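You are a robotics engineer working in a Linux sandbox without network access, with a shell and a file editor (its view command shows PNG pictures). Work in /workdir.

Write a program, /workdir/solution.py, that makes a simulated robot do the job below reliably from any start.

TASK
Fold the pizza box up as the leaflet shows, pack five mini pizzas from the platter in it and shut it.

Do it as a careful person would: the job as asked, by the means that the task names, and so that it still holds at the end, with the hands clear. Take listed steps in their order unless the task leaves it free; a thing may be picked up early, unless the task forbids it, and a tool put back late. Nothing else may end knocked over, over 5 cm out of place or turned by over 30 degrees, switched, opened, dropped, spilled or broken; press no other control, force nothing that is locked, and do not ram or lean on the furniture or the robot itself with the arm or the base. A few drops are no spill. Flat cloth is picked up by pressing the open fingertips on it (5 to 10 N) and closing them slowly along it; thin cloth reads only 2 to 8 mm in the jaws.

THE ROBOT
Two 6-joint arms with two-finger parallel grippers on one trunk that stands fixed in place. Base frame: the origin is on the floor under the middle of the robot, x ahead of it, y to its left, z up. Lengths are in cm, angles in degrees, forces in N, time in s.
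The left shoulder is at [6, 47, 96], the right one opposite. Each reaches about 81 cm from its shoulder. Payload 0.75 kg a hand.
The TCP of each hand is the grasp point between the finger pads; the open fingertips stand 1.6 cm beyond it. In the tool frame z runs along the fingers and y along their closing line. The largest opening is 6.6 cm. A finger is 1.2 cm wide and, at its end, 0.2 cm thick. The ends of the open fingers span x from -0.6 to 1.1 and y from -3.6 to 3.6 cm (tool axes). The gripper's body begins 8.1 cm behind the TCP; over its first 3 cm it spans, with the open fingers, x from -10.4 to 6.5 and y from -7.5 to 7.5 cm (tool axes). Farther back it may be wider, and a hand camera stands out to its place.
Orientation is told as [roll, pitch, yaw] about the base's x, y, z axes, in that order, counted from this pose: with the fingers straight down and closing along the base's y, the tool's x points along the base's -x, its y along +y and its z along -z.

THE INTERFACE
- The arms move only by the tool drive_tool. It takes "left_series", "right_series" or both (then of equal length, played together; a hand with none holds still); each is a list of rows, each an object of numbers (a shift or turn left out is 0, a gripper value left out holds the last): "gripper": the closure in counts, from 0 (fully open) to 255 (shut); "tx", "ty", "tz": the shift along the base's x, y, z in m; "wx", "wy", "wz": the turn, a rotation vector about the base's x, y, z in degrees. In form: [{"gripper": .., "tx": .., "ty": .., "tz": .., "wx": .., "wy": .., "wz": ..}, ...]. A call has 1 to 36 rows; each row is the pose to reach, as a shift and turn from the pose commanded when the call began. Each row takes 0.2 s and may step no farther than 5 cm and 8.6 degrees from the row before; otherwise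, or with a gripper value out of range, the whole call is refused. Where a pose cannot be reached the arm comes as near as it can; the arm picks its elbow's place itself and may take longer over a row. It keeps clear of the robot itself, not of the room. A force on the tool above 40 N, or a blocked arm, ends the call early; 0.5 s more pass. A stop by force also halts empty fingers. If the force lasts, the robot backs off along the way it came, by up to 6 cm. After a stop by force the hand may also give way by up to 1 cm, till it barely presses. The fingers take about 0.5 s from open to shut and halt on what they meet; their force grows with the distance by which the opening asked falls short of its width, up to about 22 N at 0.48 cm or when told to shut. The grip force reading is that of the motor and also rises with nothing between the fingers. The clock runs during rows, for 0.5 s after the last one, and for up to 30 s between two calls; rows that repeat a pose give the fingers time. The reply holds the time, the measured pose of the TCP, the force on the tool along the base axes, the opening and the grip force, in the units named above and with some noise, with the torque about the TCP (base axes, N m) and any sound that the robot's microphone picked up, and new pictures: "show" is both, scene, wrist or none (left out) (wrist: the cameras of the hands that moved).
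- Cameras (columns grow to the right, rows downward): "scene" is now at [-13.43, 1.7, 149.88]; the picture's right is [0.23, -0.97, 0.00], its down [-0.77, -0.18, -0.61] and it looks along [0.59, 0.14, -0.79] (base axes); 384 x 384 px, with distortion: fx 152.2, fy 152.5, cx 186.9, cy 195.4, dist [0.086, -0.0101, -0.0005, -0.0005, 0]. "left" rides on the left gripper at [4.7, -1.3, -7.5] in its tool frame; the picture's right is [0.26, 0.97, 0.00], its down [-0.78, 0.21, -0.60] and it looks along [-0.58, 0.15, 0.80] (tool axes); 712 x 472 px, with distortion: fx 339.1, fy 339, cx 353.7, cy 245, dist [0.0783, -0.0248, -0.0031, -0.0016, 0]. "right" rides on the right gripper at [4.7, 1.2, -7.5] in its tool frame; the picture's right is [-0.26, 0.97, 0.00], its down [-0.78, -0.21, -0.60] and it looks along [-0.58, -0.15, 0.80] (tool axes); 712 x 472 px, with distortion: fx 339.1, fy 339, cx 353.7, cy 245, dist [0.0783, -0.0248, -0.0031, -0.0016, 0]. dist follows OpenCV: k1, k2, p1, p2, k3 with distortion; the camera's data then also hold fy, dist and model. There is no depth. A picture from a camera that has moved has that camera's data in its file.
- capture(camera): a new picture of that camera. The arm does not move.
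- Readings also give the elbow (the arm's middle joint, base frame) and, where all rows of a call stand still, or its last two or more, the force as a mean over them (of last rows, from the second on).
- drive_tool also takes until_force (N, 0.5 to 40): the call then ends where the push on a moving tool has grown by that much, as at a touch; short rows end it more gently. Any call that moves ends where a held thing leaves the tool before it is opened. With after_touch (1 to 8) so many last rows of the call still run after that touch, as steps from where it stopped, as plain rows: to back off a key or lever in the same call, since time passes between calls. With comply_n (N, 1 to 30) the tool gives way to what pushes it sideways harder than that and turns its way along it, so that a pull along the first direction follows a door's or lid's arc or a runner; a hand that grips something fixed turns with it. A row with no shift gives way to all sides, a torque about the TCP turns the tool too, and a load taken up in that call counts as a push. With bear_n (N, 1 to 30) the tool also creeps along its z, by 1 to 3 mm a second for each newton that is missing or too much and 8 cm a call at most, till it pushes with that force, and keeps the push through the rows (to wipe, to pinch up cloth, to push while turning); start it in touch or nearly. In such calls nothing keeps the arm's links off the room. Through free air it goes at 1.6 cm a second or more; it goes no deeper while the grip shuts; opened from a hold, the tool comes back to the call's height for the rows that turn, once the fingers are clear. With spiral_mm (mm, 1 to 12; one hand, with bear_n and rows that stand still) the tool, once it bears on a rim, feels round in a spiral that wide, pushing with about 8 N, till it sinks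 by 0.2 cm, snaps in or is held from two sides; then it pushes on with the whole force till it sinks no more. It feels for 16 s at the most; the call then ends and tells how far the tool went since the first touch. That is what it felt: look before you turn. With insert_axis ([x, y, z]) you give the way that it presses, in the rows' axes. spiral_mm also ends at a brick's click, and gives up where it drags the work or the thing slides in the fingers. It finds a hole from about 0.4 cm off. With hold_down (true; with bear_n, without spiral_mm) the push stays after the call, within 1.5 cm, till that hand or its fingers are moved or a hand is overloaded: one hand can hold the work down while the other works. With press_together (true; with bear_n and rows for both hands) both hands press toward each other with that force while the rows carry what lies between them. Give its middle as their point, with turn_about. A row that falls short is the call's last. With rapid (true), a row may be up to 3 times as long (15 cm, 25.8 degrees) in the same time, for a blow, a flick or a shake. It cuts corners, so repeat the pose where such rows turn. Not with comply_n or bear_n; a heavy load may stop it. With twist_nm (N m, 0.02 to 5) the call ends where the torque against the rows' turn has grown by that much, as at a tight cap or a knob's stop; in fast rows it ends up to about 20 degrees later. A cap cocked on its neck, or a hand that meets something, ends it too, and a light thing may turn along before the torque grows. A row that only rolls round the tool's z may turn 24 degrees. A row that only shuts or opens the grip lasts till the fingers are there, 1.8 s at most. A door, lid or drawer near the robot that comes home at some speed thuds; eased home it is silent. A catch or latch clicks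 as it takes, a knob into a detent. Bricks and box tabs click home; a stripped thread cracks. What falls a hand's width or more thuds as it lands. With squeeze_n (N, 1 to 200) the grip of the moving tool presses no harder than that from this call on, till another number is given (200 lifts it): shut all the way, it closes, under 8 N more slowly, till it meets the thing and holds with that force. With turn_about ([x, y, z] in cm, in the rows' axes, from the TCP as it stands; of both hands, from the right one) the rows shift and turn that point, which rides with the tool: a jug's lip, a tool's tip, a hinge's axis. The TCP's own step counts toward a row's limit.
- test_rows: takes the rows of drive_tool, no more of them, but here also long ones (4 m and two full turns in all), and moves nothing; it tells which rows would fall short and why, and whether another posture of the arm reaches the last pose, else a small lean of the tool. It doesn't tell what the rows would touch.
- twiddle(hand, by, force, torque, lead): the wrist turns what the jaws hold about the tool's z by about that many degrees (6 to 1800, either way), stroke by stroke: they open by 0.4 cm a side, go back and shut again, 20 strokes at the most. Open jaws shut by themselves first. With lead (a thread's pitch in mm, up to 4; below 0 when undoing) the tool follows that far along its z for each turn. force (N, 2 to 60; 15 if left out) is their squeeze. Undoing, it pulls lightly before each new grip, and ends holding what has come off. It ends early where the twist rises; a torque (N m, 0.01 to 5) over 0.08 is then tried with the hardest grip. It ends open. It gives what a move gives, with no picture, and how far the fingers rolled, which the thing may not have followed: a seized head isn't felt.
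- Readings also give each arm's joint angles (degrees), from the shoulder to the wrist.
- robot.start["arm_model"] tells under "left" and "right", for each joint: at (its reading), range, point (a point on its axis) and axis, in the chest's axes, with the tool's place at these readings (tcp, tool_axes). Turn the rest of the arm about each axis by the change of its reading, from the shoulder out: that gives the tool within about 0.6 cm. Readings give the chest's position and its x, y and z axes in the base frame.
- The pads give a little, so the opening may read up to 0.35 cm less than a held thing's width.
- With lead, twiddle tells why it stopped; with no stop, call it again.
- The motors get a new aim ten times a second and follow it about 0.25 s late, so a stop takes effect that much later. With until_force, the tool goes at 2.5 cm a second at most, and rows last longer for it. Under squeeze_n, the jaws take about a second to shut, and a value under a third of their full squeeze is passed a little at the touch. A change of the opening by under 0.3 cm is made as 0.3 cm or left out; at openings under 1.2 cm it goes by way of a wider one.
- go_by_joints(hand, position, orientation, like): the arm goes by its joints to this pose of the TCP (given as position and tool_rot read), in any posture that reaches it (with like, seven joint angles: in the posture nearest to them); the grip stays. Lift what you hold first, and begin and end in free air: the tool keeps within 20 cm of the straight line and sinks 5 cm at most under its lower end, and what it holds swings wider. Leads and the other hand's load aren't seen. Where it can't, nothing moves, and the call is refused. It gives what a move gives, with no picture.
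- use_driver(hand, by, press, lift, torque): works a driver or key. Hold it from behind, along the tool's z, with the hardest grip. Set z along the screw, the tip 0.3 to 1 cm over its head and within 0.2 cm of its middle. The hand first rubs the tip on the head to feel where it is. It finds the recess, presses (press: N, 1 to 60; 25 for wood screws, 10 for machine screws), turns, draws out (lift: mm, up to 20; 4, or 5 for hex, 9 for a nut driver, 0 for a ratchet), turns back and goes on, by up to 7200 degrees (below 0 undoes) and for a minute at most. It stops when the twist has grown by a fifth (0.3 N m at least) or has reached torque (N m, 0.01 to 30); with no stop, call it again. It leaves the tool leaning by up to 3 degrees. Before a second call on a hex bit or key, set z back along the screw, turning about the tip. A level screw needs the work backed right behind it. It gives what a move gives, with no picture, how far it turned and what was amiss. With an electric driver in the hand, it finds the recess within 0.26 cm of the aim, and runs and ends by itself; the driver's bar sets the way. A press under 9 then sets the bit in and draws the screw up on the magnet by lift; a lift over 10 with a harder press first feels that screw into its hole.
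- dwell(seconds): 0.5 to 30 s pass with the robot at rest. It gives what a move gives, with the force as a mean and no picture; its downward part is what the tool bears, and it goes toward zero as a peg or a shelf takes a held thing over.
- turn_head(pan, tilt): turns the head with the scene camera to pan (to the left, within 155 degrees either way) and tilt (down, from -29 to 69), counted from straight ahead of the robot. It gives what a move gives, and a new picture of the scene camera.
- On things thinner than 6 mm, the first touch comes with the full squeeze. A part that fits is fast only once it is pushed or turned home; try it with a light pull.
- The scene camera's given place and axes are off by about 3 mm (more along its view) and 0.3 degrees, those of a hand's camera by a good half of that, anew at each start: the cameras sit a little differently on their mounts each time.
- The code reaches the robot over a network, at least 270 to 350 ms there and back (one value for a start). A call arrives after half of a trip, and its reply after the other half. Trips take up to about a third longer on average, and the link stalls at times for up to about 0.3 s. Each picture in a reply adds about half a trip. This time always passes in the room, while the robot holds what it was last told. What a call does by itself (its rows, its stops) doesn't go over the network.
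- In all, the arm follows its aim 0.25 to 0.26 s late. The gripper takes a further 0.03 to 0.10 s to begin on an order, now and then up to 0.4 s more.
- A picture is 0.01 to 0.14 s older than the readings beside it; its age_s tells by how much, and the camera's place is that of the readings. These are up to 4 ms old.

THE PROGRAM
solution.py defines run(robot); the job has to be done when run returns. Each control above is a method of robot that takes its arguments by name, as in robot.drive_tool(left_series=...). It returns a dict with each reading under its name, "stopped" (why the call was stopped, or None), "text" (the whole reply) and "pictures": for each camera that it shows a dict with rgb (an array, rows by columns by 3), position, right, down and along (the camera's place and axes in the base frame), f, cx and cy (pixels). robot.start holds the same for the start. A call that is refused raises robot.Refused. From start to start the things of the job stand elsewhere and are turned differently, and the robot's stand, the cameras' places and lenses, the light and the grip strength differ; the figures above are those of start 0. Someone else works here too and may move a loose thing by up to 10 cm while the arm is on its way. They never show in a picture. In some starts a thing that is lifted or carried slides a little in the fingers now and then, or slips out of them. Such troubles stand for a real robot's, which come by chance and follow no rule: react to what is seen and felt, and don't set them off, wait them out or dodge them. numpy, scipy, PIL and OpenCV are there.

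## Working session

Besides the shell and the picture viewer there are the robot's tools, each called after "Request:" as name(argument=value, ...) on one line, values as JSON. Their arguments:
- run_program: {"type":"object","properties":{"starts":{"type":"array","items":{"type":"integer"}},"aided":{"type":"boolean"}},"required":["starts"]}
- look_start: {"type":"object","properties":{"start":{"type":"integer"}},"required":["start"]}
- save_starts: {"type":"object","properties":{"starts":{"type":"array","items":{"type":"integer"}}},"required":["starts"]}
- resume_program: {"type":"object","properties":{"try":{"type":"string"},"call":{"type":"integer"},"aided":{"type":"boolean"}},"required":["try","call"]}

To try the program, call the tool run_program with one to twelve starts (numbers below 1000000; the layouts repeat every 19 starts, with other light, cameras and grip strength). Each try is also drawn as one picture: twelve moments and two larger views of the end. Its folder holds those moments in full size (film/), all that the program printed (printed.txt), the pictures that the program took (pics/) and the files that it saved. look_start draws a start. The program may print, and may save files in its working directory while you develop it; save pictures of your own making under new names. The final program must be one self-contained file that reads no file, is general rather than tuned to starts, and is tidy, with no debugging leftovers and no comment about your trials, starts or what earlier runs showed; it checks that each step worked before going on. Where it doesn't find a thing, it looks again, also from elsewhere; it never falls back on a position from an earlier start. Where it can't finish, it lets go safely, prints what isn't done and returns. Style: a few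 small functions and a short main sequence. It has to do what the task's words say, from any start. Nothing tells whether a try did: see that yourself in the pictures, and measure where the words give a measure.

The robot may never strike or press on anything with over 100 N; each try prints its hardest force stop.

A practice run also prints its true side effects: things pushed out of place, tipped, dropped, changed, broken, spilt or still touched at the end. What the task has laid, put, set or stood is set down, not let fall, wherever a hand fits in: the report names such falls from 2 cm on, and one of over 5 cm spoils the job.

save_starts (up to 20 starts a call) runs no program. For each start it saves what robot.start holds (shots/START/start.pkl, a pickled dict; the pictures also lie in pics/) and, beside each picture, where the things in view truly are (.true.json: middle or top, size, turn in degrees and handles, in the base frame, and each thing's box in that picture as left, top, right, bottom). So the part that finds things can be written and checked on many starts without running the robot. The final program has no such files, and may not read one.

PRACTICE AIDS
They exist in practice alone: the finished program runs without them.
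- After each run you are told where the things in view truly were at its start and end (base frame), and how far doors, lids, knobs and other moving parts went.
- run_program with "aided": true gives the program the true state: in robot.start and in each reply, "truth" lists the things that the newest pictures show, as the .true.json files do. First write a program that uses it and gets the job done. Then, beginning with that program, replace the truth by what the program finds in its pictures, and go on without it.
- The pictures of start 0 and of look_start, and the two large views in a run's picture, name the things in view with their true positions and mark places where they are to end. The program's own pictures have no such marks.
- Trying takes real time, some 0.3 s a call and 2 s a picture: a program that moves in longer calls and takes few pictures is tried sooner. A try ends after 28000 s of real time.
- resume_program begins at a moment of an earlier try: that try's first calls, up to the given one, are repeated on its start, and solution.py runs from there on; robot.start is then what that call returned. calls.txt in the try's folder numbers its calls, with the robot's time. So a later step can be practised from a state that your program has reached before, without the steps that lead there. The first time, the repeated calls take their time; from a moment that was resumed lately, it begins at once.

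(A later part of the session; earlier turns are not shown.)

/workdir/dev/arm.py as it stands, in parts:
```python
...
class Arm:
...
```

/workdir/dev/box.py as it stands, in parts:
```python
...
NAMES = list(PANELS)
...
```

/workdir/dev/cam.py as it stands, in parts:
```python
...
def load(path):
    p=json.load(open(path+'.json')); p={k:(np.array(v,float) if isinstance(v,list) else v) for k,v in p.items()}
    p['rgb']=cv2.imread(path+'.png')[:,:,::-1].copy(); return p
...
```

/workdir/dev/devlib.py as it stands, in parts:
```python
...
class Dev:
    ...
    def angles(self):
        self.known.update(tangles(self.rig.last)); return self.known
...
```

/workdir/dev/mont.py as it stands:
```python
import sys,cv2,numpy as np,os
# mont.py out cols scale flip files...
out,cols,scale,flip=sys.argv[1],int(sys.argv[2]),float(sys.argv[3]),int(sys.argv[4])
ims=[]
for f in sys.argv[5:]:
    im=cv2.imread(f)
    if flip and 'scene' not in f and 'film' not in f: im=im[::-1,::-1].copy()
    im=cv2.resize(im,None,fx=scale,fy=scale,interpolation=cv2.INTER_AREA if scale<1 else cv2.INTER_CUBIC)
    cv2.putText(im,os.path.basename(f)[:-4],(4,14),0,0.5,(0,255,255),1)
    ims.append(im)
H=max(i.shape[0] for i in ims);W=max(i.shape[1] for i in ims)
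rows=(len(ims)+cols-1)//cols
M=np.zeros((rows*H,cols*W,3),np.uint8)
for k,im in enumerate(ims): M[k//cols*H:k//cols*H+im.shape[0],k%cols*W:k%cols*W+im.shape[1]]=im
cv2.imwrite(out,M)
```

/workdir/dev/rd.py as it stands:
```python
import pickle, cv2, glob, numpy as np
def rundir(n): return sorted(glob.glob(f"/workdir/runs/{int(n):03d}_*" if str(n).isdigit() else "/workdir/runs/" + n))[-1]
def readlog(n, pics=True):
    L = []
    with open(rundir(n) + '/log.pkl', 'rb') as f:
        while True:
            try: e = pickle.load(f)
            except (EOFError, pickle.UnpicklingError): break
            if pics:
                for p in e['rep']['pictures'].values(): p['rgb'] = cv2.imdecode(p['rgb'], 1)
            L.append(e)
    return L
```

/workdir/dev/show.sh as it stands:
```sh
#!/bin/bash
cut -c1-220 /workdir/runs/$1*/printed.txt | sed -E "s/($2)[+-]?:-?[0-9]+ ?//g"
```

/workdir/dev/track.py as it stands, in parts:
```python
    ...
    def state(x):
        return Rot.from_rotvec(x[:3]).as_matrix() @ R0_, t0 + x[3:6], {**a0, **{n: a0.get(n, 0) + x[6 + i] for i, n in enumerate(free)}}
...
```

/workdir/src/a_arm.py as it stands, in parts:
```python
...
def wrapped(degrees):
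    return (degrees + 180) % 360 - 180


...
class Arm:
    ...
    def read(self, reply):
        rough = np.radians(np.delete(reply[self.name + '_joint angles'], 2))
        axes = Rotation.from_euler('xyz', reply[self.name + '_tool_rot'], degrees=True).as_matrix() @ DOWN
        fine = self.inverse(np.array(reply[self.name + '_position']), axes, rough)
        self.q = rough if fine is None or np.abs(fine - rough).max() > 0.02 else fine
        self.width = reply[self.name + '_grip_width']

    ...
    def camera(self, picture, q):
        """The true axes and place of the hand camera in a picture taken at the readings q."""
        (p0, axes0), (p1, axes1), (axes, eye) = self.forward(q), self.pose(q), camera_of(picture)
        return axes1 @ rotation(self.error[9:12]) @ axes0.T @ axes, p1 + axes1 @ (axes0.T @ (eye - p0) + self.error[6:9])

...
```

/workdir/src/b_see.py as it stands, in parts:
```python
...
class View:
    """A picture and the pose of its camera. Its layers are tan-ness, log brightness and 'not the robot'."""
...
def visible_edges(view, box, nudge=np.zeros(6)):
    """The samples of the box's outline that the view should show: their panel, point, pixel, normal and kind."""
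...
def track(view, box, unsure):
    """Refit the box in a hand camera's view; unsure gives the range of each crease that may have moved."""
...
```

```bash
cd /workdir/dev; cat > newlib.py <<'E'
import sys,pickle,glob,json,time
sys.path.insert(0,'/workdir/dev')
for _f in ('a_arm','b_see'): exec(compile(open('/workdir/src/%s.py'%_f).read(),_f,'exec'))
from rd import readlog, rundir
np.set_printoptions(precision=2,suppress=True,linewidth=200)
SHORT = {'left side': 'side-', 'right side': 'side+', 'left front ear': 'front ear-', 'right front ear': 'front ear+', 'left back ear': 'back ear-', 'right back ear': 'back ear+',
         'front wall': 'front', 'wall top': 'top', 'inner wall': 'inner', 'back wall': 'back', 'lid': 'lid', 'lid flap': 'flap', 'left lid wing': 'wing-', 'right lid wing': 'wing+'}
def tangles(r): return {SHORT[t['name'][10:]]: t['now'] for t in r.get('truth') or [] if t['name'][10:] in SHORT}
def tbox(r):
    for t in r.get('truth') or []:
        if t['name']=='pizza box': return np.array([*t['centre'][:2],t['yaw']])
def draw(view,box,nudge=np.zeros(6)):
    im=np.ascontiguousarray(view.picture['rgb'][...,::-1]).copy()
    panel,pt,pix,n,kind=visible_edges(view,box,nudge)
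    for p,k in zip(pix,kind): cv2.circle(im,(int(round(p[0]*4)),int(round(p[1]*4))),6,[(0,255,0),(255,0,0),(0,0,255),(255,255,0)][k],-1,cv2.LINE_AA,2)
    return im
E
python3 - <<'E'
exec(open('/workdir/dev/newlib.py').read())
(b0,t0),st=pickle.load(open('/workdir/runs/010_start12/state.pkl','rb'))
print(b0,t0,{h:(np.degrees(s['cal'][:6]),s['cal'][6:9]) for h,s in st.items()})
for n in range(18,37):
    try: L=readlog(n,False)
    except Exception as e: print(n,e); continue
    print(n,len(L),[(e['n'],list(e['rep']['pictures'])) for e in L if e['rep']['pictures']])
E
```

```text
[40.16  7.06 73.88 -0.01] [40.1   6.6  74.   -0.02] {'left': (array([-0.02,  0.09,  0.21, -1.83,  0.97, -2.5 ]), array([ 0.12, -0.23,  0.03])), 'right': (array([ 0.11, -0.07,  0.03,  1.9 , -2.01, -2.47]), array([0.06, 0.04, 0.04]))}
18 40 [(0, ['scene']), (39, ['scene', 'left'])]
19 15 []
20 52 [(11, ['scene', 'left']), (21, ['scene', 'left']), (23, ['scene', 'right']), (34, ['scene', 'right']), (51, ['scene', 'right'])]
21 55 [(0, ['scene', 'left']), (2, ['scene', 'right']), (13, ['scene', 'right']), (53, ['scene', 'right']), (54, ['left'])]
22 35 [(0, ['scene', 'right']), (30, ['scene', 'right']), (34, ['scene', 'right', 'left'])]
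23 21 [(20, ['scene', 'right', 'left'])]
24 24 [(23, ['scene', 'right', 'left'])]
25 22 [(21, ['scene', 'right', 'left'])]
26 56 [(0, ['scene', 'right', 'left']), (55, ['scene', 'left'])]
27 39 [(0, ['scene', 'left']), (38, ['scene', 'left'])]
28 38 [(0, ['scene', 'left']), (28, ['scene', 'left']), (37, ['scene', 'right'])]
29 28 [(12, ['scene', 'left']), (21, ['scene', 'left'])]
30 23 [(0, ['scene', 'left']), (8, ['scene', 'right']), (19, ['right']), (22, ['scene', 'left'])]
31 10 [(0, ['scene', 'right']), (8, ['scene', 'left'])]
32 49 [(0, ['scene', 'left']), (12, ['scene', 'right', 'left']), (43, ['scene', 'right', 'left']), (44, ['scene'])]
33 14 [(0, ['scene', 'right', 'left']), (10, ['scene', 'right'])]
34 87 [(41, ['scene', 'right']), (42, ['scene'])]
35 24 [(5, ['scene', 'left']), (12, ['right']), (21, ['scene']), (23, ['scene'])]
36 23 [(5, ['scene', 'left']), (12, ['right']), (20, ['scene']), (22, ['scene'])]
```

```bash
cd /workdir/dev; cat > t_track.py <<'E'
exec(open('/workdir/dev/newlib.py').read())
(b0,t0),st=pickle.load(open('/workdir/runs/010_start12/state.pkl','rb'))
rng=np.random.default_rng(0); k=0
for n in range(18,37):
    L=readlog(n); A={}; tb=None
    for e in L:
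        r=e['rep']; A.update(tangles(r)); tb=tbox(r) if tbox(r) is not None else tb
        for h in ('left','right'):
            if h not in r['pictures'] or e['n']==0: continue
            a=Arm(h,r); a.error=st[h]['cal']; pic=r['pictures'][h]
            v=View(pic,*a.camera(pic,a.q))
            true=Box([*(b0[:2]+tb[:2]-t0[:2]),b0[2]],tb[2]+np.degrees(b0[3]-t0[3]),A)
            vis=visible_edges(v,true)
            names=[x for x in NAMES[1:] if (vis[0]==NAMES.index(x)).sum()>8 and abs(A.get(x,0))>3 and x not in('top','inner','back')][:2]
            guess=true.but(rng.normal(0,0.6,2),rng.normal(0,2),{x:true.angles[x]+rng.normal(0,10) for x in names})
            t=time.time(); f=track(v,guess,{x:(max(guess.angles[x]-30,-6),guess.angles[x]+30) for x in names})
            print(k,n,e['n'],h[0],'vis',len(vis[0]),'cnt',f.count,'agr %.2f'%f.agreement,'err',(f.box.place-true.place)[:2],'%.1f'%wrapped(f.box.yaw-true.yaw),{x:(round(true.angles[x]),round(f.box.angles[x]-true.angles[x],1)) for x in names},'%.1fs'%(time.time()-t))
            cv2.imwrite('/workdir/tmp/tr%02d.png'%k,draw(v,f.box,f.nudge)); k+=1
E
python3 t_track.py
```

```text
0 18 39 l vis 551 cnt 113 agr 0.63 err [-0.04  0.12] 0.5 {'side-': (79, np.float64(1.6)), 'front ear-': (-9, np.float64(2.6))} 0.4s
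1 20 11 l vis 457 cnt 91 agr 0.36 err [-0.09  0.12] -0.1 {'side-': (74, np.float64(1.9)), 'front ear-': (-7, np.float64(0.6))} 0.3s
2 20 21 l vis 453 cnt 108 agr 0.87 err [-0.04  0.01] -0.3 {'side-': (74, np.float64(1.1)), 'front ear-': (-7, np.float64(-0.5))} 0.3s
3 20 23 r vis 661 cnt 119 agr 0.61 err [-0.15 -0.13] -0.2 {'side-': (74, np.float64(1.6)), 'front ear-': (-7, np.float64(1.0))} 0.4s
4 20 34 r vis 614 cnt 97 agr 0.69 err [-0.    0.08] -0.3 {'side-': (74, np.float64(1.3)), 'front ear-': (73, np.float64(0.2))} 0.5s
5 20 51 r vis 123 cnt 28 agr 0.57 err [-0.5  -0.31] -0.4 {'side+': (68, np.float64(-16.6))} 0.3s
6 21 2 r vis 665 cnt 124 agr 0.63 err [-0.1  -0.07] -0.3 {'side-': (74, np.float64(1.2)), 'front ear-': (-7, np.float64(6.4))} 0.4s
7 21 13 r vis 628 cnt 100 agr 0.50 err [-0.08 -0.11] -0.3 {'side-': (70, np.float64(2.0)), 'front ear-': (55, np.float64(-2.1))} 0.5s
8 21 53 r vis 161 cnt 24 agr 0.33 err [-0.52 -0.37] 2.1 {'side+': (61, np.float64(1.2))} 0.3sTraceback (most recent call last):
  File "/workdir/dev/t_track.py", line 10, in <module>
    a=Arm(h,r); a.error=st[h]['cal']; pic=r['pictures'][h]
  File "a_arm", line 83, in __init__
  File "a_arm", line 87, in read
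KeyError: 'left_joint angles'
```

```bash
cd /workdir/dev; python3 - <<'E'
exec(open('/workdir/dev/newlib.py').read())
L=readlog(21,False); print(L[54]['name'],list(L[54]['rep'])); print(list(L[53]['rep'])); print(L[53]['rep']['text'][:1500]); p=L[53]['rep']['pictures']['right']; print({k:v for k,v in p.items() if k!='rgb'})
E
sed -i "s/if h not in r\['pictures'\] or e\['n'\]==0: continue/if h not in r['pictures'] or e['n']==0 or e['name']=='capture': continue/; s/round(f.box.angles\[x\]-true.angles\[x\],1)/float(round(f.box.angles[x]-true.angles[x],1))/" t_track.py; python3 t_track.py | tail -n +9
```

```text
capture ['stopped', 'taken', 'truth', 'pictures']
['stopped', 'text', 'clock', 'left_position', 'left_tool_rot', 'left_ft_force', 'left_torque', 'left_grip_width', 'left_finger_force', 'left_joint angles', 'left_elbow', 'right_position', 'right_tool_rot', 'right_ft_force', 'right_torque', 'right_grip_width', 'right_finger_force', 'right_joint angles', 'right_elbow', "right joints allow a turn about the tool's z of", 'chest position', 'chest axes', 'head pan, tilt', 'truth', 'pictures']
clock: 265.6
left_position: [40.31, 12.98, 76.23]
left_tool_rot: [-2.2, -30.6, -50.3]
left_ft_force: [-1.8, 2.6, 19.4]
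left_torque: [0.04, 0.01, 0.04]
left_grip_width: 0.0
left_finger_force: 17.8
left_joint angles: [42.2, 32.6, 0.0, 112.6, 53.0, 7.9, -59.8]
left_elbow: [21.7, 32.81, 118.1]
right_position: [41.21, -3.78, 84.16]
right_tool_rot: [-2.3, -5.3, 0.0]
right_ft_force: [0.6, 0.5, -3.8]
right_torque: [0.09, -0.12, 0.03]
right_grip_width: 3.08
right_finger_force: 0.1
right_joint angles: [52.8, 47.9, 0.0, 56.9, -5.8, 74.0, 54.4]
right_elbow: [21.89, -26.11, 111.71]
right joints allow a turn about the tool's z of: [120.0, -230.0]
chest position: [-0.03, -0.01, 96.0]
chest axes: [[1.0, 0.0, 0.0003], [0.0, 1.0, 0.0001], [-0.0003, -0.0001, 1.0]]
head pan, tilt: [-8.0, 59.3]
{'position': array([35.82, -2.36, 91.17]), 'right': array([ 0.26,  0.97, -0.01]), 'down': array([ 0.72, -0.18,  0.67]), 'along': array([ 0.65, -0.18, -0.74]), 'f': 339.1, 'cx': 353.7, 'cy': 245.0, 'fy': 339.0, 'dist': array([ 0.08, -0.02, -0.  , -0.  ,  0.  ]), 'model': 'radial', 'age_s': 0.032}
8 21 53 r vis 161 cnt 24 agr 0.33 err [-0.52 -0.37] 2.1 {'side+': (61, 1.2)} 0.3s
9 22 30 r vis 139 cnt 29 agr 0.78 err [ 0.12 -0.04] -0.1 {'side+': (72, -1.3)} 0.3s
10 22 34 l vis 466 cnt 80 agr 0.71 err [-0.12  0.13] -0.2 {'front': (52, 0.5), 'side-': (74, 1.3)} 0.5s
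11 22 34 r vis 509 cnt 131 agr 0.61 err [-0.08 -0.14] -0.2 {'side-': (74, 1.0), 'back ear-': (84, -7.7)} 0.5s
12 23 20 l vis 457 cnt 82 agr 0.73 err [-0.08  0.04] -0.4 {'front': (52, 0.7), 'side-': (74, 1.1)} 0.4s
13 23 20 r vis 514 cnt 132 agr 0.60 err [-0.09 -0.25] -0.4 {'side-': (74, 1.2), 'back ear-': (84, -4.3)} 0.4s
14 24 23 l vis 328 cnt 53 agr 0.83 err [-0.11  0.13] -0.5 {'side-': (81, 1.2), 'front ear-': (80, -3.6)} 0.4s
15 24 23 r vis 518 cnt 130 agr 0.60 err [-0.09 -0.15] -0.4 {'side-': (81, 1.2), 'back ear-': (84, -8.4)} 0.5s
16 25 21 l vis 303 cnt 81 agr 0.76 err [-0.1   0.08] -0.5 {'side-': (92, 1.4), 'back ear-': (84, -1.7)} 0.4s
17 25 21 r vis 533 cnt 102 agr 0.06 err [-0.09 -0.41] -0.6 {'front': (90, 6.3), 'side-': (92, 1.7)} 0.5s
18 26 55 l vis 532 cnt 90 agr 0.60 err [-0.19  0.  ] -1.2 {'flap': (32, -7.6), 'back ear-': (84, -1.9)} 0.5s
19 27 38 l vis 434 cnt 40 agr 0.17 err [-0.13  0.03] -0.4 {'back ear-': (84, -2.1), 'back ear+': (74, -12.4)} 0.5s
20 28 28 l vis 339 cnt 68 agr 0.52 err [ 0.09 -0.29] -0.4 {'lid': (35, -11.8), 'flap': (79, 7.9)} 0.5s
21 28 37 r vis 455 cnt 10 agr 0.00 err [-0.26 -0.73] 1.4 {'front': (90, 11.6), 'lid': (23, 20.7)} 0.5s
22 29 12 l vis 342 cnt 67 agr 0.57 err [-0.03  0.11] 0.4 {'side-': (92, 4.6), 'back ear-': (93, 0.9)} 0.5s
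23 29 21 l vis 356 cnt 76 agr 0.67 err [ 0.04 -0.37] 0.5 {'lid': (5, -6.6), 'flap': (98, 19.6)} 0.4s
24 30 8 r vis 466 cnt 104 agr 0.35 err [-0.3   0.03] 0.0 {'front': (90, 37.0), 'lid': (33, 1.0)} 0.5s
25 30 22 l vis 73 cnt 27 agr 0.02 err [ 0.02 -0.82] -0.1 {'lid': (57, -3.2)} 0.3s
26 31 8 l vis 108 cnt 58 agr 0.27 err [-0.02  0.14] -0.9 {'lid': (63, -0.3)} 0.3s
27 32 12 l vis 404 cnt 63 agr 0.34 err [-0.03 -0.03] -0.4 {'flap': (32, -4.1), 'back ear-': (87, 1.9)} 0.5s
28 32 12 r vis 593 cnt 125 agr 0.51 err [0.04 0.07] -0.4 {'front': (90, -0.7), 'flap': (32, -3.2)} 0.5s
29 32 43 l vis 410 cnt 60 agr 0.67 err [ 0.18 -0.29] -0.1 {'back ear-': (89, -4.4), 'side+': (89, 1.2)} 0.5s
30 32 43 r vis 605 cnt 120 agr 0.51 err [0.06 0.02] -0.6 {'front': (90, -8.2), 'flap': (83, 3.0)} 0.5s
31 33 10 r vis 557 cnt 37 agr 0.00 err [-0.04 -0.28] -0.1 {'front': (90, 6.2), 'lid': (34, -0.2)} 0.5s
32 34 41 r vis 531 cnt 114 agr 0.52 err [0.01 0.03] -0.4 {'front': (90, -7.9), 'flap': (53, -8.1)} 0.5s
33 35 5 l vis 115 cnt 37 agr 0.63 err [0.06 0.04] 0.5 {'lid': (66, 7.7)} 0.3s
34 36 5 l vis 131 cnt 36 agr 0.31 err [-0.    0.05] -0.4 {'lid': (68, 1.1)} 0.3s
```

```bash
cd /workdir; python3 dev/mont.py tmp/m.png 3 0.85 0 tmp/tr04.png tmp/tr11.png tmp/tr17.png tmp/tr18.png tmp/tr19.png tmp/tr27.png tmp/tr28.png tmp/tr30.png tmp/tr32.png
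```

```text
(no output)
```

View /workdir/tmp/m.png

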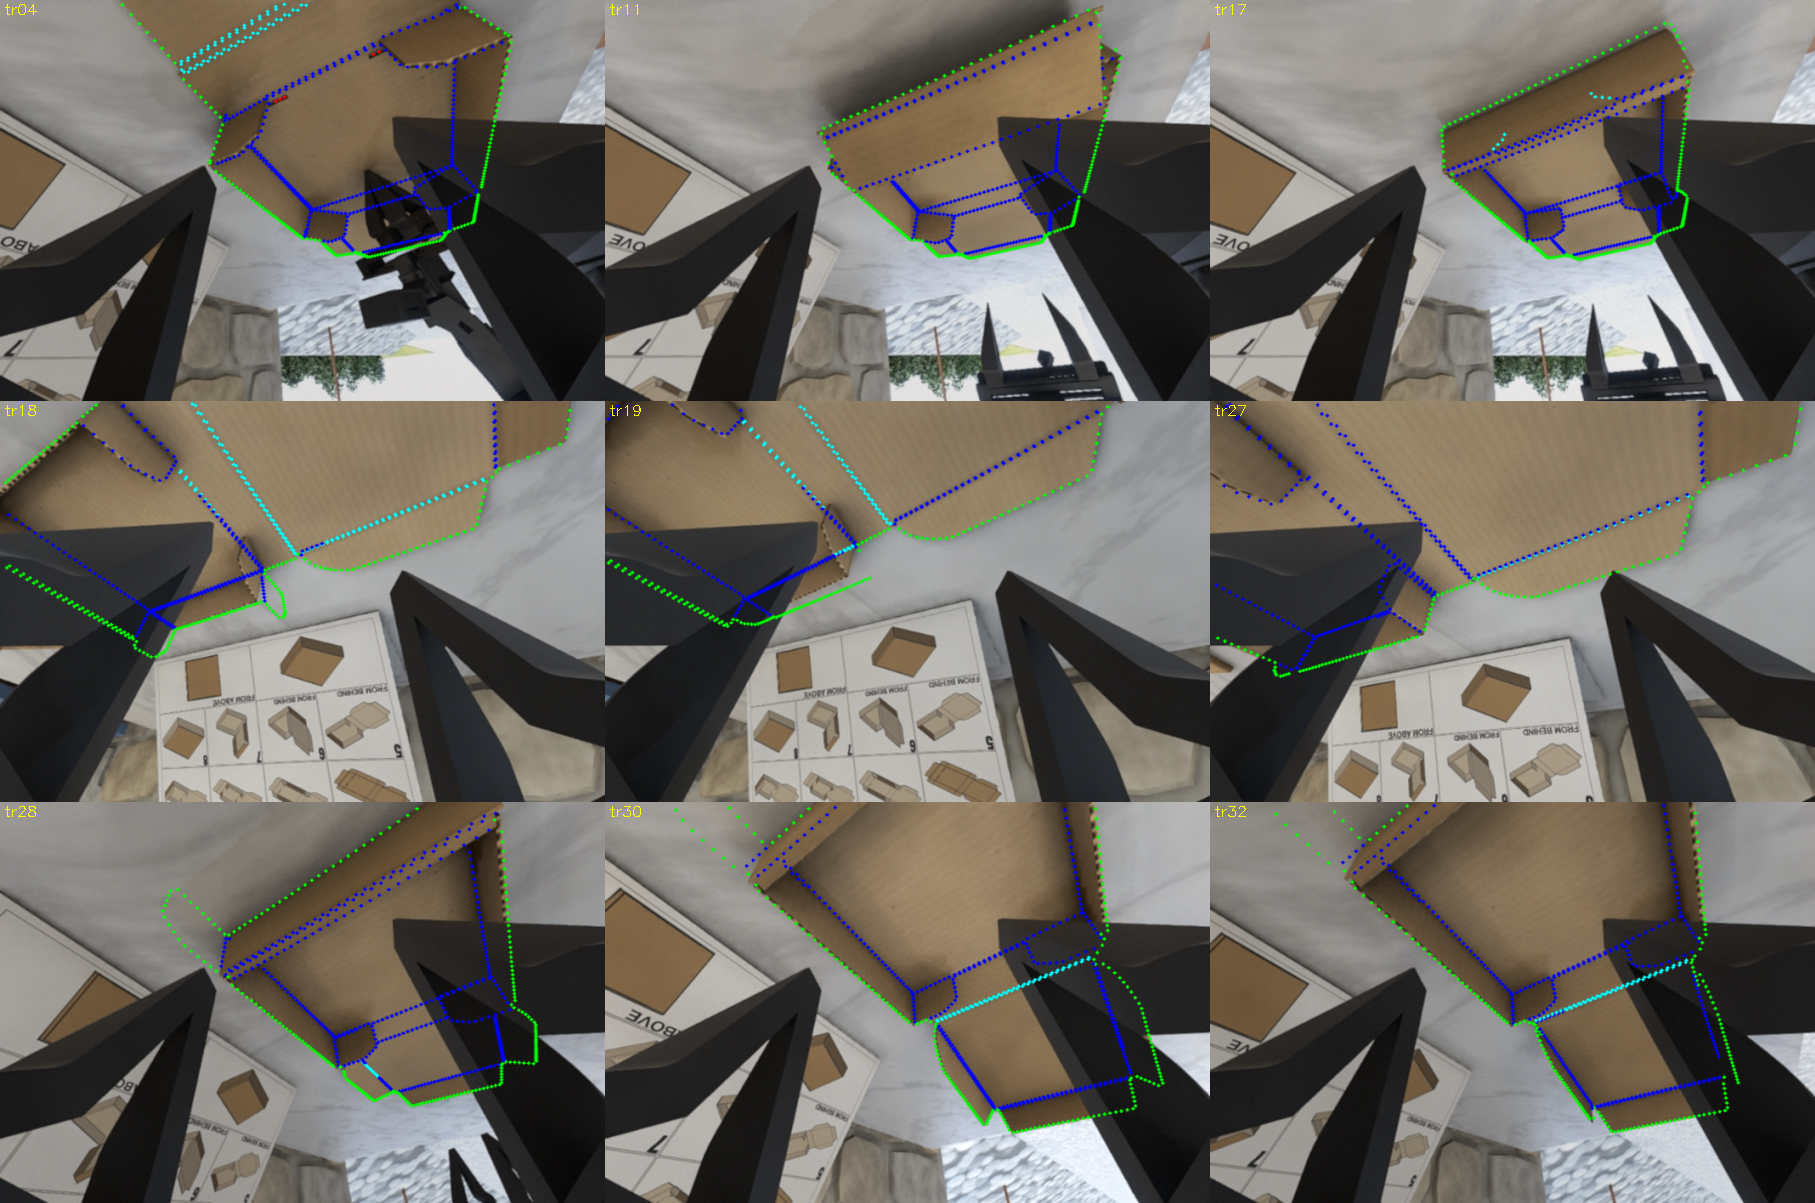

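```bash
cd /workdir; dev/show.sh 034 'side|fear|bear|front|top|inner' | head -90
```

```text
   plan a 3.1 off 2.1 phi0 2 r 1.6794382718091525 end 151
1 above | l [12.8  25.9   7.61] e[-0.01 -0.09  0.12] F[-7  3  0] w6.5/0| box [-0.1 -0.5  0.2] -1 t0 flap:32 wing+:41 wing-:32
2 down | l [12.57 25.95  0.32] e[-0.2  -0.05 -0.17] F[-1  1 24] w6.4/0| box [-0.1 -0.5  0.2] -1 t0 flap:32 wing+:41 wing-:32
3 squeeze | l [11.98 25.91  0.25] e[-0.29 -0.09 -0.23] F[12 -3 24] w5.8/3| box [-0.1 -0.5  0.2] -1 t0 flap:32 wing+:45 wing-:32
4 curl th151 phi26 g1.9 | l [ 7.2  25.92  0.94] e[-0.5  -0.08 -0.16] F[ 1  1 24] w1.4/2| box [-0.1 -0.5  0.2] -1 t0 flap:32 wing+:158 wing-:32
5 open | l [12.11 25.93  7.31] e[-0.04 -0.07  0.09] F[ 2 -1 -5] w6.5/0| box [-0.2 -0.6  0.1] -1 t0 flap:32 wing+:83 wing-:32
   rest wing+ 82.9
   plan a 4.5 off 1.3 phi0 24 r 2.492570471860534 end 178
6 above | l [10.83 25.99 10.1 ] e[-0.   -0.01  0.02] F[ 6 -3 -4] w6.5/0| box [-0.1 -0.5  0.1] -1 t0 flap:32 wing+:83 wing-:32
7 down | l [10.51 26.01  2.84] e[-0.23  0.01 -0.2 ] F[ 1  1 22] w6.3/0| box [-0.1 -0.5  0.2] -1 t0 flap:32 wing+:83 wing-:32
8 squeeze | l [10.03 25.98  2.52] e[-0.23 -0.02 -0.3 ] F[ 6 -2 26] w5.7/0| box [-0.1 -0.5  0.2] -1 t0 flap:32 wing+:86 wing-:32
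9 curl th178 phi3 g2.0 | l [ 6.28 25.98  0.62] e[-0.35 -0.02  0.22] F[-2  3 25] w1.6/2| box [-0.1 -0.5  0.2] -1 t0 flap:32 wing+:172 wing-:32
10 open | l [10.89 25.94  6.76] e[-0.07 -0.06 -0.09] F[ 0  0 -4] w6.5/0| box [ 0.7 -0.1  0.1] -4 t0 flap:32 wing+:97 wing-:32
   rest wing+ 96.6
   plan a 2.6 off 2.2 phi0 -2 r None end 102
11 above | l [ 0.06 38.37  7.07] e[ 0.06 -0.04  0.07] F[ 8 -2 -3] w6.5/0| box [-0.  -0.5  0.1] -1 t0 flap:32 wing+:97 wing-:32
12 down | l [-0.12 38.34 -0.01] e[-0.12 -0.04 -0.02] F[ 2  0 22] w6.5/0| box [-0.  -0.5  0.1] -1 t0 flap:32 wing+:97 wing-:32
13 squeeze | l [-0.18 37.75 -0.02] e[-0.18  0.01 -0.05] F[ 0  5 26] w5.8/0| box [-0.  -0.4  0.2] -1 t0 flap:32 wing+:97 wing-:32
14 curl th102 phi34 g3.8 | l [-0.18 34.58  2.17] e[-0.18 -0.12 -0.23] F[ 1  5 21] w3.3/0| box [-0.  -0.4  0.2] -1 t0 flap:105 wing+:97 wing-:32
15 open | l [ 0.11 37.1   8.18] e[ 0.11 -0.15  0.04] F[ 3 -2 -4] w6.6/0| box [ 0.1 -0.6  0.2] -1 t0 flap:53 wing+:96 wing-:32
   rest flap 52.9
   plan a 2.7 off 2.1 phi0 -2 r 1.6032463177632692 end 147
16 above | l [-13.12  25.81   7.05] e[ 0.06 -0.19  0.05] F[ 4 -3 -3] w6.6/0| box [-0.  -0.5  0.2] -1 t0 flap:53 wing+:96 wing-:32
17 down | l [-13.31  25.85   0.01] e[-0.12 -0.15  0.01] F[ 0 -1 23] w6.6/1| box [-0.  -0.5  0.2] -1 t0 flap:53 wing+:96 wing-:32
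18 squeeze | l [-12.53  25.94   0.  ] e[-0.05 -0.06 -0.03] F[-5  0 23] w5.8/0| box [-0.  -0.5  0.2] -1 t0 flap:53 wing+:96 wing-:32
19 curl th147 phi30 g1.7 | l [-7.82 25.83  0.96] e[ 0.02 -0.17 -0.18] F[ 0 -3 24] w1.3/1| box [-0.  -0.5  0.2] -1 t0 flap:53 wing+:96 wing-:152
20 open | l [-11.99  25.8    7.75] e[ 0.25 -0.2   0.06] F[ 3 -2 -4] w6.5/0| box [ 0.4 -0.6  0.1] -2 t0 flap:53 wing+:96 wing-:78
   rest wing- 78.3
   plan a 4.5 off 1.3 phi0 23 r 2.4916158019916086 end 178
21 above | l [-10.85  25.93   9.86] e[ 0.06 -0.07 -0.04] F[ 1  0 -4] w6.5/0| box [-0.  -0.5  0.1] -1 t0 flap:53 wing+:96 wing-:78
22 down | l [-10.88  25.94   2.7 ] e[-0.02 -0.06 -0.18] F[ 0 -1 22] w6.4/0| box [-0.  -0.5  0.2] -1 t0 flap:53 wing+:96 wing-:78
23 squeeze | l [-10.44  25.99   2.47] e[ 0.03 -0.01 -0.25] F[-6 -1 22] w5.8/0| box [-0.1 -0.5  0.2] -1 t0 flap:53 wing+:96 wing-:84
24 curl th178 phi2 g2.0 | l [-6.71 25.93  0.62] e[-0.02 -0.07  0.24] F[-3  0 35] w1.7/5| box [-0.1 -0.5  0.2] -1 t0 flap:53 wing+:96 wing-:172
25 open | l [-10.96  26.05   6.88] e[-0.01  0.05  0.04] F[ 0  0 -5] w6.5/0| box [-0.8 -0.   0.1] 2 t0 flap:53 wing+:96 wing-:96
   rest wing- 96.5
26 above | r [-0.1  -3.9   7.14] e[-0.1   0.1   0.14] F[-3 -6  2] w0.0/16| box [-0.8 -0.   0.1] 2 t0 flap:53 wing+:96 wing-:96
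27 hold | r [-0.09 -3.94  0.52] e[-0.09  0.06  0.22] F[-1 -2 17] w0.0/16| box [-0.7  0.1  0.1] 2 t0 flap:53 wing+:96 wing-:96
28 above | l [-9.2  26.84  7.81] e[-0.05 -0.16  0.06] F[ 7 -3 -4] w3.5/0| box [-0.  -0.5  0.1] -1 t0 flap:53 wing-:96
29 grip | l [-9.37 26.98  1.68] e[-0.22 -0.02 -0.07] F[ 1 -1  3] w0.2/13| box [-0.  -0.5  0.1] -1 t0 flap:53 wing-:91
30 raise 30 | l [-9.37 23.28  9.62] e[-0.23  0.09 -0.22] F[ 1 -1 -7] w0.2/9| box [-0.  -0.5  0.2] -1 t0 flap:53 lid:7 wing-:90
31 raise 60 | l [-9.3  16.66 14.94] e[-0.15  0.28 -0.17] F[-5  6 -2] w0.2/9| box [-0.  -0.5  0.2] -1 t0 flap:53 lid:8 wing-:90
32 raise 85 | l [-9.2   9.38 16.28] e[-0.05  0.1  -0.07] F[-8 10 -1] w0.2/9| box [-0.  -0.5  0.1] -1 t0 back:79 flap:53 lid:8 wing-:91
33 ease | l [-9.29 21.65 11.62] e[-0.14 -0.12  0.13] F[ 3 -3 -1] w0.2/9| box [-0.  -0.5  0.1] -1 t0 flap:53 lid:5 wing-:91
34 let go | l [-9.2  16.85 17.48] e[-0.05  0.09 -0.01] F[-4  5  0] w3.0/0| box [-0.  -0.5  0.1] -1 t0 back:21 wing-:91
35 unhold | r [ 0.47 -4.47  8.52] e[0.06 0.11 0.22] F[-1  1 -4] w0.0/16| box [-0.  -0.5  0.1] -1 t0 lid:-2 wing-:91
36 away | l [ 0.13 25.88 26.15] e[ 0.13 -0.12  0.15] F[ 3 -1 -2] w6.6/0| box [-0.  -0.5  0.1] -1 t0 back:21 flap:53 
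37 above | r [-0.19 -1.76  7.99] e[-0.19  0.24 -0.01] F[-7 -9  0] w6.6/0| box [-0.  -0.5  0.1] -1 t0 back:21 flap:53 
38 press | r [-0.33 -2.05  0.47] e[-0.33 -0.05  0.17] F[-3 -4 18] w6.6/0| box [-0.  -0.5  0.1] -1 t0 back:21 flap:53 
39 drag | r [-4.92 -4.97  0.49] e[ 1.33 -0.26  0.19] F[ 9  8 12] w6.6/0| box [-3.9 -3.   0.1] -2 t0 back:20 flap:53 
40 up | r [-6.2  -4.69  9.01] e[0.05 0.03 0.01] F[ 0  1 -2] w6.6/0| box [-4.1 -3.1  0.1] -2 t0 back:20 flap:53 
goal [38.    0.   73.88  0.  ] is [40.26  0.06 73.88 -0.04]
41 away | r [-0.04 -7.79 16.09] e[-0.04  0.21  0.09] F[ 1  2 -4] w6.6/0| box [-0.  -0.5  0.1] -1 t0 flap:53 lid:-2 wing+:96
MARK raised 41
43 above | r [ -3.29 -25.49  10.5 ] e[ 0.15  0.05 -0.  ] F[ 5  3 -2] w6.6/0| box [-0.  -0.5  0.1] -1 t0 flap:53 lid:-2 wing+:96 wing-:91
44 down | r [ -3.41 -25.6    1.6 ] e[ 0.02 -0.06  0.1 ] F[0 0 2] w6.6/0| box [-0.  -0.5  0.1] -1 t0 flap:53 lid:-2 wing+:96 wing-:91
45 grip | r [ -3.5  -25.59   1.48] e[-0.06 -0.06 -0.02] F[-1  0  0] w4.8/4| box [-0.  -0.5  0.1] -1 t0 flap:53 lid:-2 wing+:96 wing-:91
46 lift | r [ -3.44 -25.51  10.41] e[ 0.    0.03 -0.09] F[ 0  0 -6] w4.6/3| box [-0.  -0.5  0.1] -1 t0 flap:53 lid:-2 wing+:96 wing-:91
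47 carry | r [4.08 4.57 9.46] e[-0.07  0.09 -0.14] F[ -7 -10   1] w4.6/3| box [-0.  -0.5  0.1] -1 t0 back:20 flap:53 
48 set | r [3.91 4.51 0.5 ] e[-0.24  0.04 -0.1 ] F[-7 -8  3] w4.6/3| box [-0.  -0.4  0.1] -1 t0 back:20 flap:53 
49 release | r [4.07 4.72 9.96] e[-0.09  0.25  0.36] F[ 1  1 -4] w6.1/0| box [-0.  -0.4  0.1] -1 t0 back:20 flap:53 
50 above | r [  4.45 -28.56  10.42] e[ 0.02  0.15 -0.12] F[ 5  3 -3] w6.6/0| box [-0.  -0.4  0.1] -1 t0 flap:53 lid:-2 wing+:96 wing-:91
51 down | r [  4.5  -28.71   1.51] e[ 0.07 -0.   -0.02] F[1 1 2] w6.6/0| box [-0.  -0.4  0.1] -1 t0 flap:53 lid:-2 wing+:96 wing-:91
52 grip | r [  4.46 -28.74   1.43] e[ 0.03 -0.03 -0.1 ] F[1 1 4] w4.7/3| box [-0.  -0.4  0.1] -1 t0 flap:53 lid:-2 wing+:96 wing-:91
53 lift | r [  4.54 -28.67  10.57] e[0.11 0.04 0.04] F[ 1  0 -5] w4.6/3| box [-0.  -0.4  0.1] -1 t0 flap:53 lid:-2 wing+:96 wing-:91
54 carry | r [-4.38  4.37  9.7 ] e[-0.13 -0.06  0.07] F[-4 -8  0] w4.6/2| box [-0.  -0.5  0.1] -1 t0 back:20 flap:53 
55 set | r [-4.23  4.36  0.55] e[ 0.03 -0.08 -0.08] F[0 1 2] w4.6/3| box [-0.  -0.6  0.1] -1 t0 back:20 lid:-2 
56 release | r [-4.13  4.51  9.89] e[0.12 0.08 0.26] F[ 0  1 -4] w6.1/0| box [-0.6 -0.6  0.1] -2 t0 back:20 flap:53 
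57 above | r [-10.61 -31.79  10.42] e[-0.1   0.18 -0.13] F[ 4  2 -1] w6.6/0| box [-0.6 -0.6  0.1] -2 t0 flap:53 lid:-2 wing+:96 wing-:91
58 down | r [-10.43 -31.92   1.77] e[0.09 0.05 0.23] F[1 1 1] w6.6/0| box [-0.6 -0.6  0.1] -2 t0 flap:53 lid:-2 wing+:96 wing-:91
59 grip | r [-10.42 -31.95   1.75] e[0.09 0.02 0.21] F[1 0 1] w4.6/2| box [-0.6 -0.6  0.1] -2 t0 flap:53 lid:-2 wing+:96 wing-:91
60 lift | r [-10.51 -32.08  10.48] e[ 0.   -0.11 -0.07] F[-1  0 -6] w4.5/3| box [-0.6 -0.6  0.1] -2 t0 flap:53 lid:-2 wing+:96 wing-:91
61 carry | r [-0.04 -0.47  9.68] e[ 0.02 -0.09  0.04] F[-5 -8  0] w4.5/4| box [-0.  -0.5  0.1] -1 t0 back:20 flap:53 
62 set | r [-0.11 -0.38  0.76] e[-0.06 -0.    0.12] F[-1 -2  4] w4.5/3| box [-0.  -0.5  0.1] -1 t0 back:20 flap:53 
63 release | r [-0.1  -0.42  9.93] e[-0.05 -0.03  0.29] F[ 1  1 -4] w6.1/0| box [-0.  -0.5  0.1] -1 t0 back:20 flap:53 
64 above | r [ -1.38 -35.17  10.47] e[ 0.08 -0.15 -0.11] F[ 5  2 -2] w6.6/0| box [-0.  -0.5  0.1] -1 t0 flap:53 lid:-2 wing+:96 wing-:91
65 down | r [ -1.39 -35.17   1.65] e[ 0.07 -0.14  0.07] F[1 0 3] w6.6/0| box [-0.  -0.5  0.1] -1 t0 flap:53 lid:-2 wing+:96 wing-:91
66 grip | r [ -1.43 -35.13   1.6 ] e[ 0.03 -0.11  0.02] F[ 0 -1  4] w4.8/3| box [-0.  -0.5  0.1] -1 t0 flap:53 lid:-2 wing+:96 wing-:91
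67 lift | r [ -1.49 -35.14  10.46] e[-0.03 -0.11 -0.12] F[ 0  0 -5] w4.6/3| box [-0.  -0.5  0.1] -1 t0 flap:53 lid:-2 wing+:96 wing-:91
68 carry | r [ 4.01 -5.04  9.74] e[-0.13 -0.03  0.06] F[-6 -7  0] w4.6/3| box [-0.  -0.5  0.1] -1 t0 back:20 flap:53 
69 set | r [ 3.92 -4.95  0.68] e[-0.22  0.06  0.  ] F[-1 -1  4] w4.6/3| box [-0.  -0.5  0.1] -1 t0 back:20 flap:53 
70 release | r [ 4.04 -4.78  9.82] e[-0.1   0.24  0.14] F[ 0  1 -5] w6.1/0| box [-0.  -0.5  0.1] -1 t0 back:20 flap:53 
71 above | r [  6.47 -38.04  10.52] e[ 0.01 -0.11 -0.1 ] F[ 8  1 -1] w6.6/0| box [-0.  -0.5  0.1] -1 t0 flap:53 lid:-2 wing+:96 wing-:91
72 down | r [  6.44 -38.08   1.61] e[-0.01 -0.15 -0.  ] F[1 1 2] w6.6/0| box [-0.  -0.5  0.1] -1 t0 flap:53 lid:-2 wing+:96 wing-:91
73 grip | r [  6.3  -38.     1.46] e[-0.16 -0.07 -0.16] F[-2  0  4] w4.8/3| box [-0.  -0.5  0.1] -1 t0 flap:53 lid:-2 wing+:96 wing-:91
74 lift | r [  6.44 -37.98  10.61] e[-0.02 -0.05 -0.  ] F[-1  1 -4] w4.6/3| box [-0.  -0.5  0.1] -1 t0 flap:53 lid:-2 wing+:96 wing-:91
75 carry | r [-4.24 -4.95  9.78] e[0.03 0.1  0.06] F[-4 -7  0] w4.6/3| box [-0.  -0.5  0.1] -1 t0 back:20 flap:53 
76 set | r [-4.33 -5.05  0.65] e[-0.07 -0.   -0.07] F[0 2 2] w4.6/3| box [-0.  -0.5  0.1] -1 t0 back:20 flap:53 
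77 release | r [-4.21 -4.97  9.9 ] e[0.05 0.07 0.18] F[ 0  0 -5] w6.0/0| box [-0.1 -0.6  0.1] -2 t0 back:20 flap:53 
[(array([4. , 5.1, 1.1]), 0), (array([-4.1,  5.1,  1.1]), 0), (array([-0.2,  0.4,  1.1]), 0), (array([ 4. , -4.1,  1.1]), 0), (array([-4.3, -4.1,  1.1]), 0)]
MARK packed 77
```

```bash
cd /workdir; for n in 9 12 13 14 15 16 17 18 19 20 21 22 23 24 25; do echo "## exp$n"; grep -v '^def run' dev/exp$n.py | cut -c1-260; done | tail -130
```

```text
    D.rig.take(D.robot.capture(camera='left'))
## exp14
    D = Dev(robot, 1500, '/workdir/runs/020_start12/fears.pkl'); L, Rr, box = D.L, D.R, D.box
    D.known.update({'side+': 71, 'side-': 74})
    far = ('inner', (0, -20.2))
    for _ in range(3):
        stroke(D, Rr, 'front', (0, -10.16), (0, -1), (1, 0), 10.04, 5, 88, beta=20, pre=4, k0=0.5, far=far)
        if D.ang('front') > 25: break
    else: return
    unhold(D, L); grasp(D, L, 1, 4, 25); D.mark('front')
    roll(D, Rr, 5, [(88, 20, 27), (88, 50, 27), (88, 70, 27), (88, 82, 27)]); D.mark('roof')
    ungrasp(D, L, 1); grasp(D, L, -1, 4, 25); D.mark('second')
    roll(D, Rr, 5, [(88, 95, 26), (88, 110, 24), (89, 122, 20), (90, 135, 15), (90, 150, 10), (90, 165, 5), (90, 180, 0)], approach=False)
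    ungrasp(D, L, -1); D.fly({L: at(box, [0, 14, 14], tool(-90, 25), 6.6), Rr: at(box, [0, -20, 14], tool(80, 25), 6.6)}, 'away', show='both'); D.mark('rolled')
## exp15
    D = Dev(robot, 1500, '/workdir/runs/022_start12/second.pkl'); L, Rr, box = D.L, D.R, D.box
    roll(D, Rr, 5, [(88, 95, 26), (89, 120, 20), (90, 130, 15)], approach=False)
    z = 1.9
    tuck(D, Rr, 12, [(z, 5, 3.0, {}), (z + 0.1, -12, 3.0, {})] + [(z + 0.1, b, 0, {}) for b in (-12, -6, 0, 5, 10, 15, 5, 0, -6, -12, 0)] + [(z, 0, 3, {}), (8, 0, 3, {})])
    ungrasp(D, L, -1); D.fly({L: at(box, [0, 14, 14], tool(-90, 25), 6.6), Rr: at(box, [0, -20, 14], tool(80, 25), 6.6)}, 'away', show='both'); D.mark('rolled')
## exp16
    D = Dev(robot, 1500, '/workdir/runs/022_start12/second.pkl'); L, Rr, box = D.L, D.R, D.box
    roll(D, Rr, 5, [(88, 95, 26), (89, 120, 20), (90, 130, 15)], approach=False)
    z = 1.9
    tuck(D, Rr, 12, [(z, 5, 3.0, {}), (z + 0.1, -12, 3.0, {})] + [(z + 0.1, b, 0, {}) for b in (-12, -6, 0)])
    D.mark('closed')
    p, R = Rr.pose(Rr.goal)
    D.go(Rr, [(p, R, 0.0)] * 4, 'light', squeeze_n=8)
    for dz, f in ((0, 6), (0.1, 12), (0.3, 16), (0.6, 18)):
        D.go(Rr, [(p - UP * dz, R, 0.0, -UP * f)] * 2, 'press %d' % f)
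    D.go(Rr, [(p - UP * 0.6, R, 0.0, -UP * 18)] * 4, 'hard', squeeze_n=200)
    print(D.rig.last['text'][-600:])
    tuck(D, Rr, 12, [(z, 0, 3, {}), (8, 0, 3, {})])
    ungrasp(D, L, -1); D.fly({L: at(box, [0, 14, 14], tool(-90, 25), 6.6), Rr: at(box, [0, -20, 14], tool(80, 25), 6.6)}, 'away', show='both'); D.mark('rolled')
## exp17
    D = Dev(robot, 1500, '/workdir/runs/025_start12/rolled.pkl'); L, Rr, box = D.L, D.R, D.box
    for name, h, d, e, Ln, gam in (('wing+', (9.2, 26), (1, 0), (0, -1), 3.95, 5), ('flap', (0, 34.3), (0, 1), (1, 0), 4.1, 5), ('wing-', (-9.2, 26), (-1, 0), (0, -1), 3.95, 5)):
        try:
            for _ in range(2):
                curl(D, L, name, h, d, e, Ln, gam, 18, 15, 20)
                if D.ang(name) > 4: break
            else: continue
            curl(D, L, name, h, d, e, Ln, gam, 45, stops=(20, 35))
            if D.ang(name) < 28: continue
            curl(D, L, name, h, d, e, Ln, gam, 22, shut=((28, 3.5), (30, 2.5), (25, 1.6)))
        except Trouble as x: print(x)
    D.fly({L: at(box, [0, 24, 18], tool(-45, 15), 6.6)}, 'away', show='both'); D.mark('curled')
## exp18
    D = Dev(robot, 1500, '/workdir/runs/026_start12/curled.pkl'); L, Rr, box = D.L, D.R, D.box
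    D.known.update({'wing+': 19})
    for name, h, d, e, Ln, gam in (('flap', (0, 34.3), (0, 1), (1, 0), 4.1, 5), ('wing-', (-9.2, 26), (-1, 0), (0, -1), 3.95, 5), ('wing+', (9.2, 26), (1, 0), (0, -1), 3.95, 25)):
        try:
            for _ in range(3):
                curl(D, L, name, h, d, e, Ln, gam)
                if D.ang(name) > 88: break
        except Trouble as x: print(x); D.up(L, 8, 6.6)
    D.fly({L: at(box, [0, 24, 18], tool(-45, 15), 6.6)}, 'away', show='both'); D.mark('curled')
## exp19
    D = Dev(robot, 1500, '/workdir/runs/028_start12/curled.pkl'); L, Rr, box = D.L, D.R, D.box
    D.known.update({'side+': 89, 'side-': 91, 'bear+': 74, 'bear-': 84})
    hold(D, Rr, 0, -4, 15, 25)
    D.up(L, 5); ear(D, L, 1, 1, 20, 178); ear(D, L, -1, 1, 10, 178)
    D.fly({L: at(box, [0, 20, 16], tool(-60, 25), 6.6)}, 'away', show='both'); D.mark('ears')
    raise_lid(D, L); unhold(D, Rr)
    D.fly({L: at(box, [0, 20, 26], tool(-45, 15), 6.6)}, 'away', show='both'); D.upd(); D.mark('raised')
    Rh = tool(80, 42, 0); Rr.side = 0
    D.fly({Rr: at(box, [0, -9.9, 10], Rh)}, 'above')
    D.go(Rr, [at(box, [0, -9.9, 5.8], Rh), at(box, [0, -9.9, 5.1], Rh), at(box, [0, -9.9, 5.1], Rh) + Fb(box, [0, 0, -10])], 'hold')
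    swing_lid(D, L, (70, 90, 110, 125))
    p, R = Rr.pose(Rr.goal); D.go(Rr, [(p + UP * 0.7, R, None), (p + [-3, -12, 5], R, None)], 'unhold', 2, show='both'); D.mark('half')
    swing_lid(D, L, (145, 160, 166, 170, 174, 177, 180, 181), approach=False, t0=125)
    D.up(L, 8)
    D.fly({L: at(box, [0, 14, 20], tool(-60, 25), 6.6)}, 'away', show='both'); D.mark('shut')
## exp20
    D = Dev(robot, 1500, '/workdir/runs/029_start12/raised.pkl'); L, Rr, box = D.L, D.R, D.box
    D.known.update({'back': 24, 'lid': 0})
    Rh = tool(80, 42, 0); Rr.side = 0
    D.fly({Rr: at(box, [0, -9.9, 10], Rh)}, 'above')
    D.go(Rr, [at(box, [0, -9.9, 5.8], Rh), at(box, [0, -9.9, 5.1], Rh), at(box, [0, -9.9, 5.1], Rh) + Fb(box, [0, 0, -10])], 'hold')
    swing_lid(D, L, (70, 100, 125))
    p, R = Rr.pose(Rr.goal); D.go(Rr, [(p + UP * 0.7, R, None), (p + [-3, -12, 3], R, 6.6)], 'unhold', 2, show='both'); D.mark('half')
    swing_lid(D, L, (145, 160, 166, 170, 174, 177, 180), approach=False, t0=125)
    for f in (5, 12, 20): swing_lid(D, L, (180,), approach=False, t0=180, f=f)
    D.rig.take(D.robot.capture(camera='right')); D.rep('pic')
    D.up(L, 2); D.up(L, 8)
    D.fly({L: at(box, [0, 14, 25], tool(-60, 25), 6.6)}, 'away', show='both'); D.mark('shut')
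## exp21
    D = Dev(robot, 1500, '/workdir/runs/030_start12/half.pkl'); L, Rr, box = D.L, D.R, D.box
    swing_lid(D, L, (145, 180), approach=False, t0=125)
    swing_lid(D, L, (180,), approach=False, t0=180, f=8)
    for _ in range(2): D.rig.take(D.robot.dwell(seconds=30)); D.rep('dwell')
    D.up(L, 2); D.up(L, 8)
    D.fly({L: at(box, [0, 14, 25], tool(-60, 25), 6.6)}, 'away', show='both')
    D.rig.take(D.robot.dwell(seconds=10)); D.rep('dwell')
## exp22
    D = Dev(robot, 1500, '/workdir/runs/026_start12/curled.pkl'); L, Rr, box = D.L, D.R, D.box
    D.known.update({'wing+': 19, 'side+': 89, 'side-': 91, 'bear+': 74, 'bear-': 84})
    hold(D, Rr, 0, -4, 15, 25)
    ear(D, L, 1, 1, 20, 178); ear(D, L, -1, 1, 10, 178); unhold(D, Rr)
    D.fly({L: at(box, [0, 26, 12], tool(-45, 15), 6.6), Rr: at(box, [0, -15, 14], tool(70, 15), 6.6)}, 'away', show='both')
    curl(D, L, 'wing+', (9.2, 26), (1, 0), (0, -1), 3.95, -15, every=30); D.mark('ears')
    curl(D, L, 'wing+', (9.2, 26), (1, 0), (0, -1), 3.95, -15, top=128, every=30)
    curl(D, L, 'flap', (0, 34.3), (0, 1), (1, 0), 4.1, 5, every=30)
    curl(D, L, 'wing-', (-9.2, 26), (-1, 0), (0, -1), 3.95, 5, top=128, every=30)
    hold(D, Rr, 0, -4, 15, 25)
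    raise_lid(D, L); unhold(D, Rr)
    D.fly({L: at(box, [0, 26, 26], tool(-45, 15), 6.6), Rr: at(box, [0, -8, 16], tool(70, 15), 6.6)}, 'away', show='both'); D.upd(); D.mark('raised')
    pack(D, Rr, [(4.2, 4.8, 27), (-4.2, 4.8, 22), (0, 0, 20), (4.2, -4.6, 15), (-4.2, -4.6, 10)]); D.mark('packed')
    close(D, L, Rr)
## exp23
    D = Dev(robot, 1500, '/workdir/runs/032_start12/raised.pkl'); L, Rr, box = D.L, D.R, D.box
    D.known.update({'back': 21, 'lid': 0})
    close(D, L, Rr)
## exp24
    D = Dev(robot, 2000, '/workdir/runs/032_start12/ears.pkl'); L, Rr, box = D.L, D.R, D.box
    D.known.update({'wing+': 41, 'wing-': 32, 'flap': 32, 'side+': 89, 'side-': 91})
    for _ in range(2): curl(D, L, 'wing+', (9.2, 26), (1, 0), (0, -1), 3.95, -15, every=30)
    curl(D, L, 'flap', (0, 34.3), (0, 1), (1, 0), 4.1, 5, top=105, every=30)
    for _ in range(2): curl(D, L, 'wing-', (-9.2, 26), (-1, 0), (0, -1), 3.95, 5, every=30)
    hold(D, Rr, 0, -4, 15, 25)
    raise_lid(D, L); unhold(D, Rr)
    D.fly({L: at(box, [0, 26, 26], tool(-45, 15), 6.6)}, 'away'); D.upd()
    drag(D, Rr, (0, -2), (38, 0, 0))
    D.fly({Rr: at(box, [0, -8, 16], tool(70, 15), 6.6)}, 'away', show='both'); D.upd(); D.mark('raised')
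    pack(D, Rr, [(4.2, 4.8, 27), (-4.2, 4.8, 22), (0, 0, 20), (4.2, -4.6, 15), (-4.2, -4.6, 10)]); D.mark('packed')
    D.known.update({'back': 21, 'lid': 0})
    close(D, L, Rr); tuck_flap(D, L, Rr)
## exp25
    D = Dev(robot, 2000, '/workdir/runs/034_start12/half.pkl'); L, Rr, box = D.L, D.R, D.box
    tuck_flap(D, L, Rr)
```

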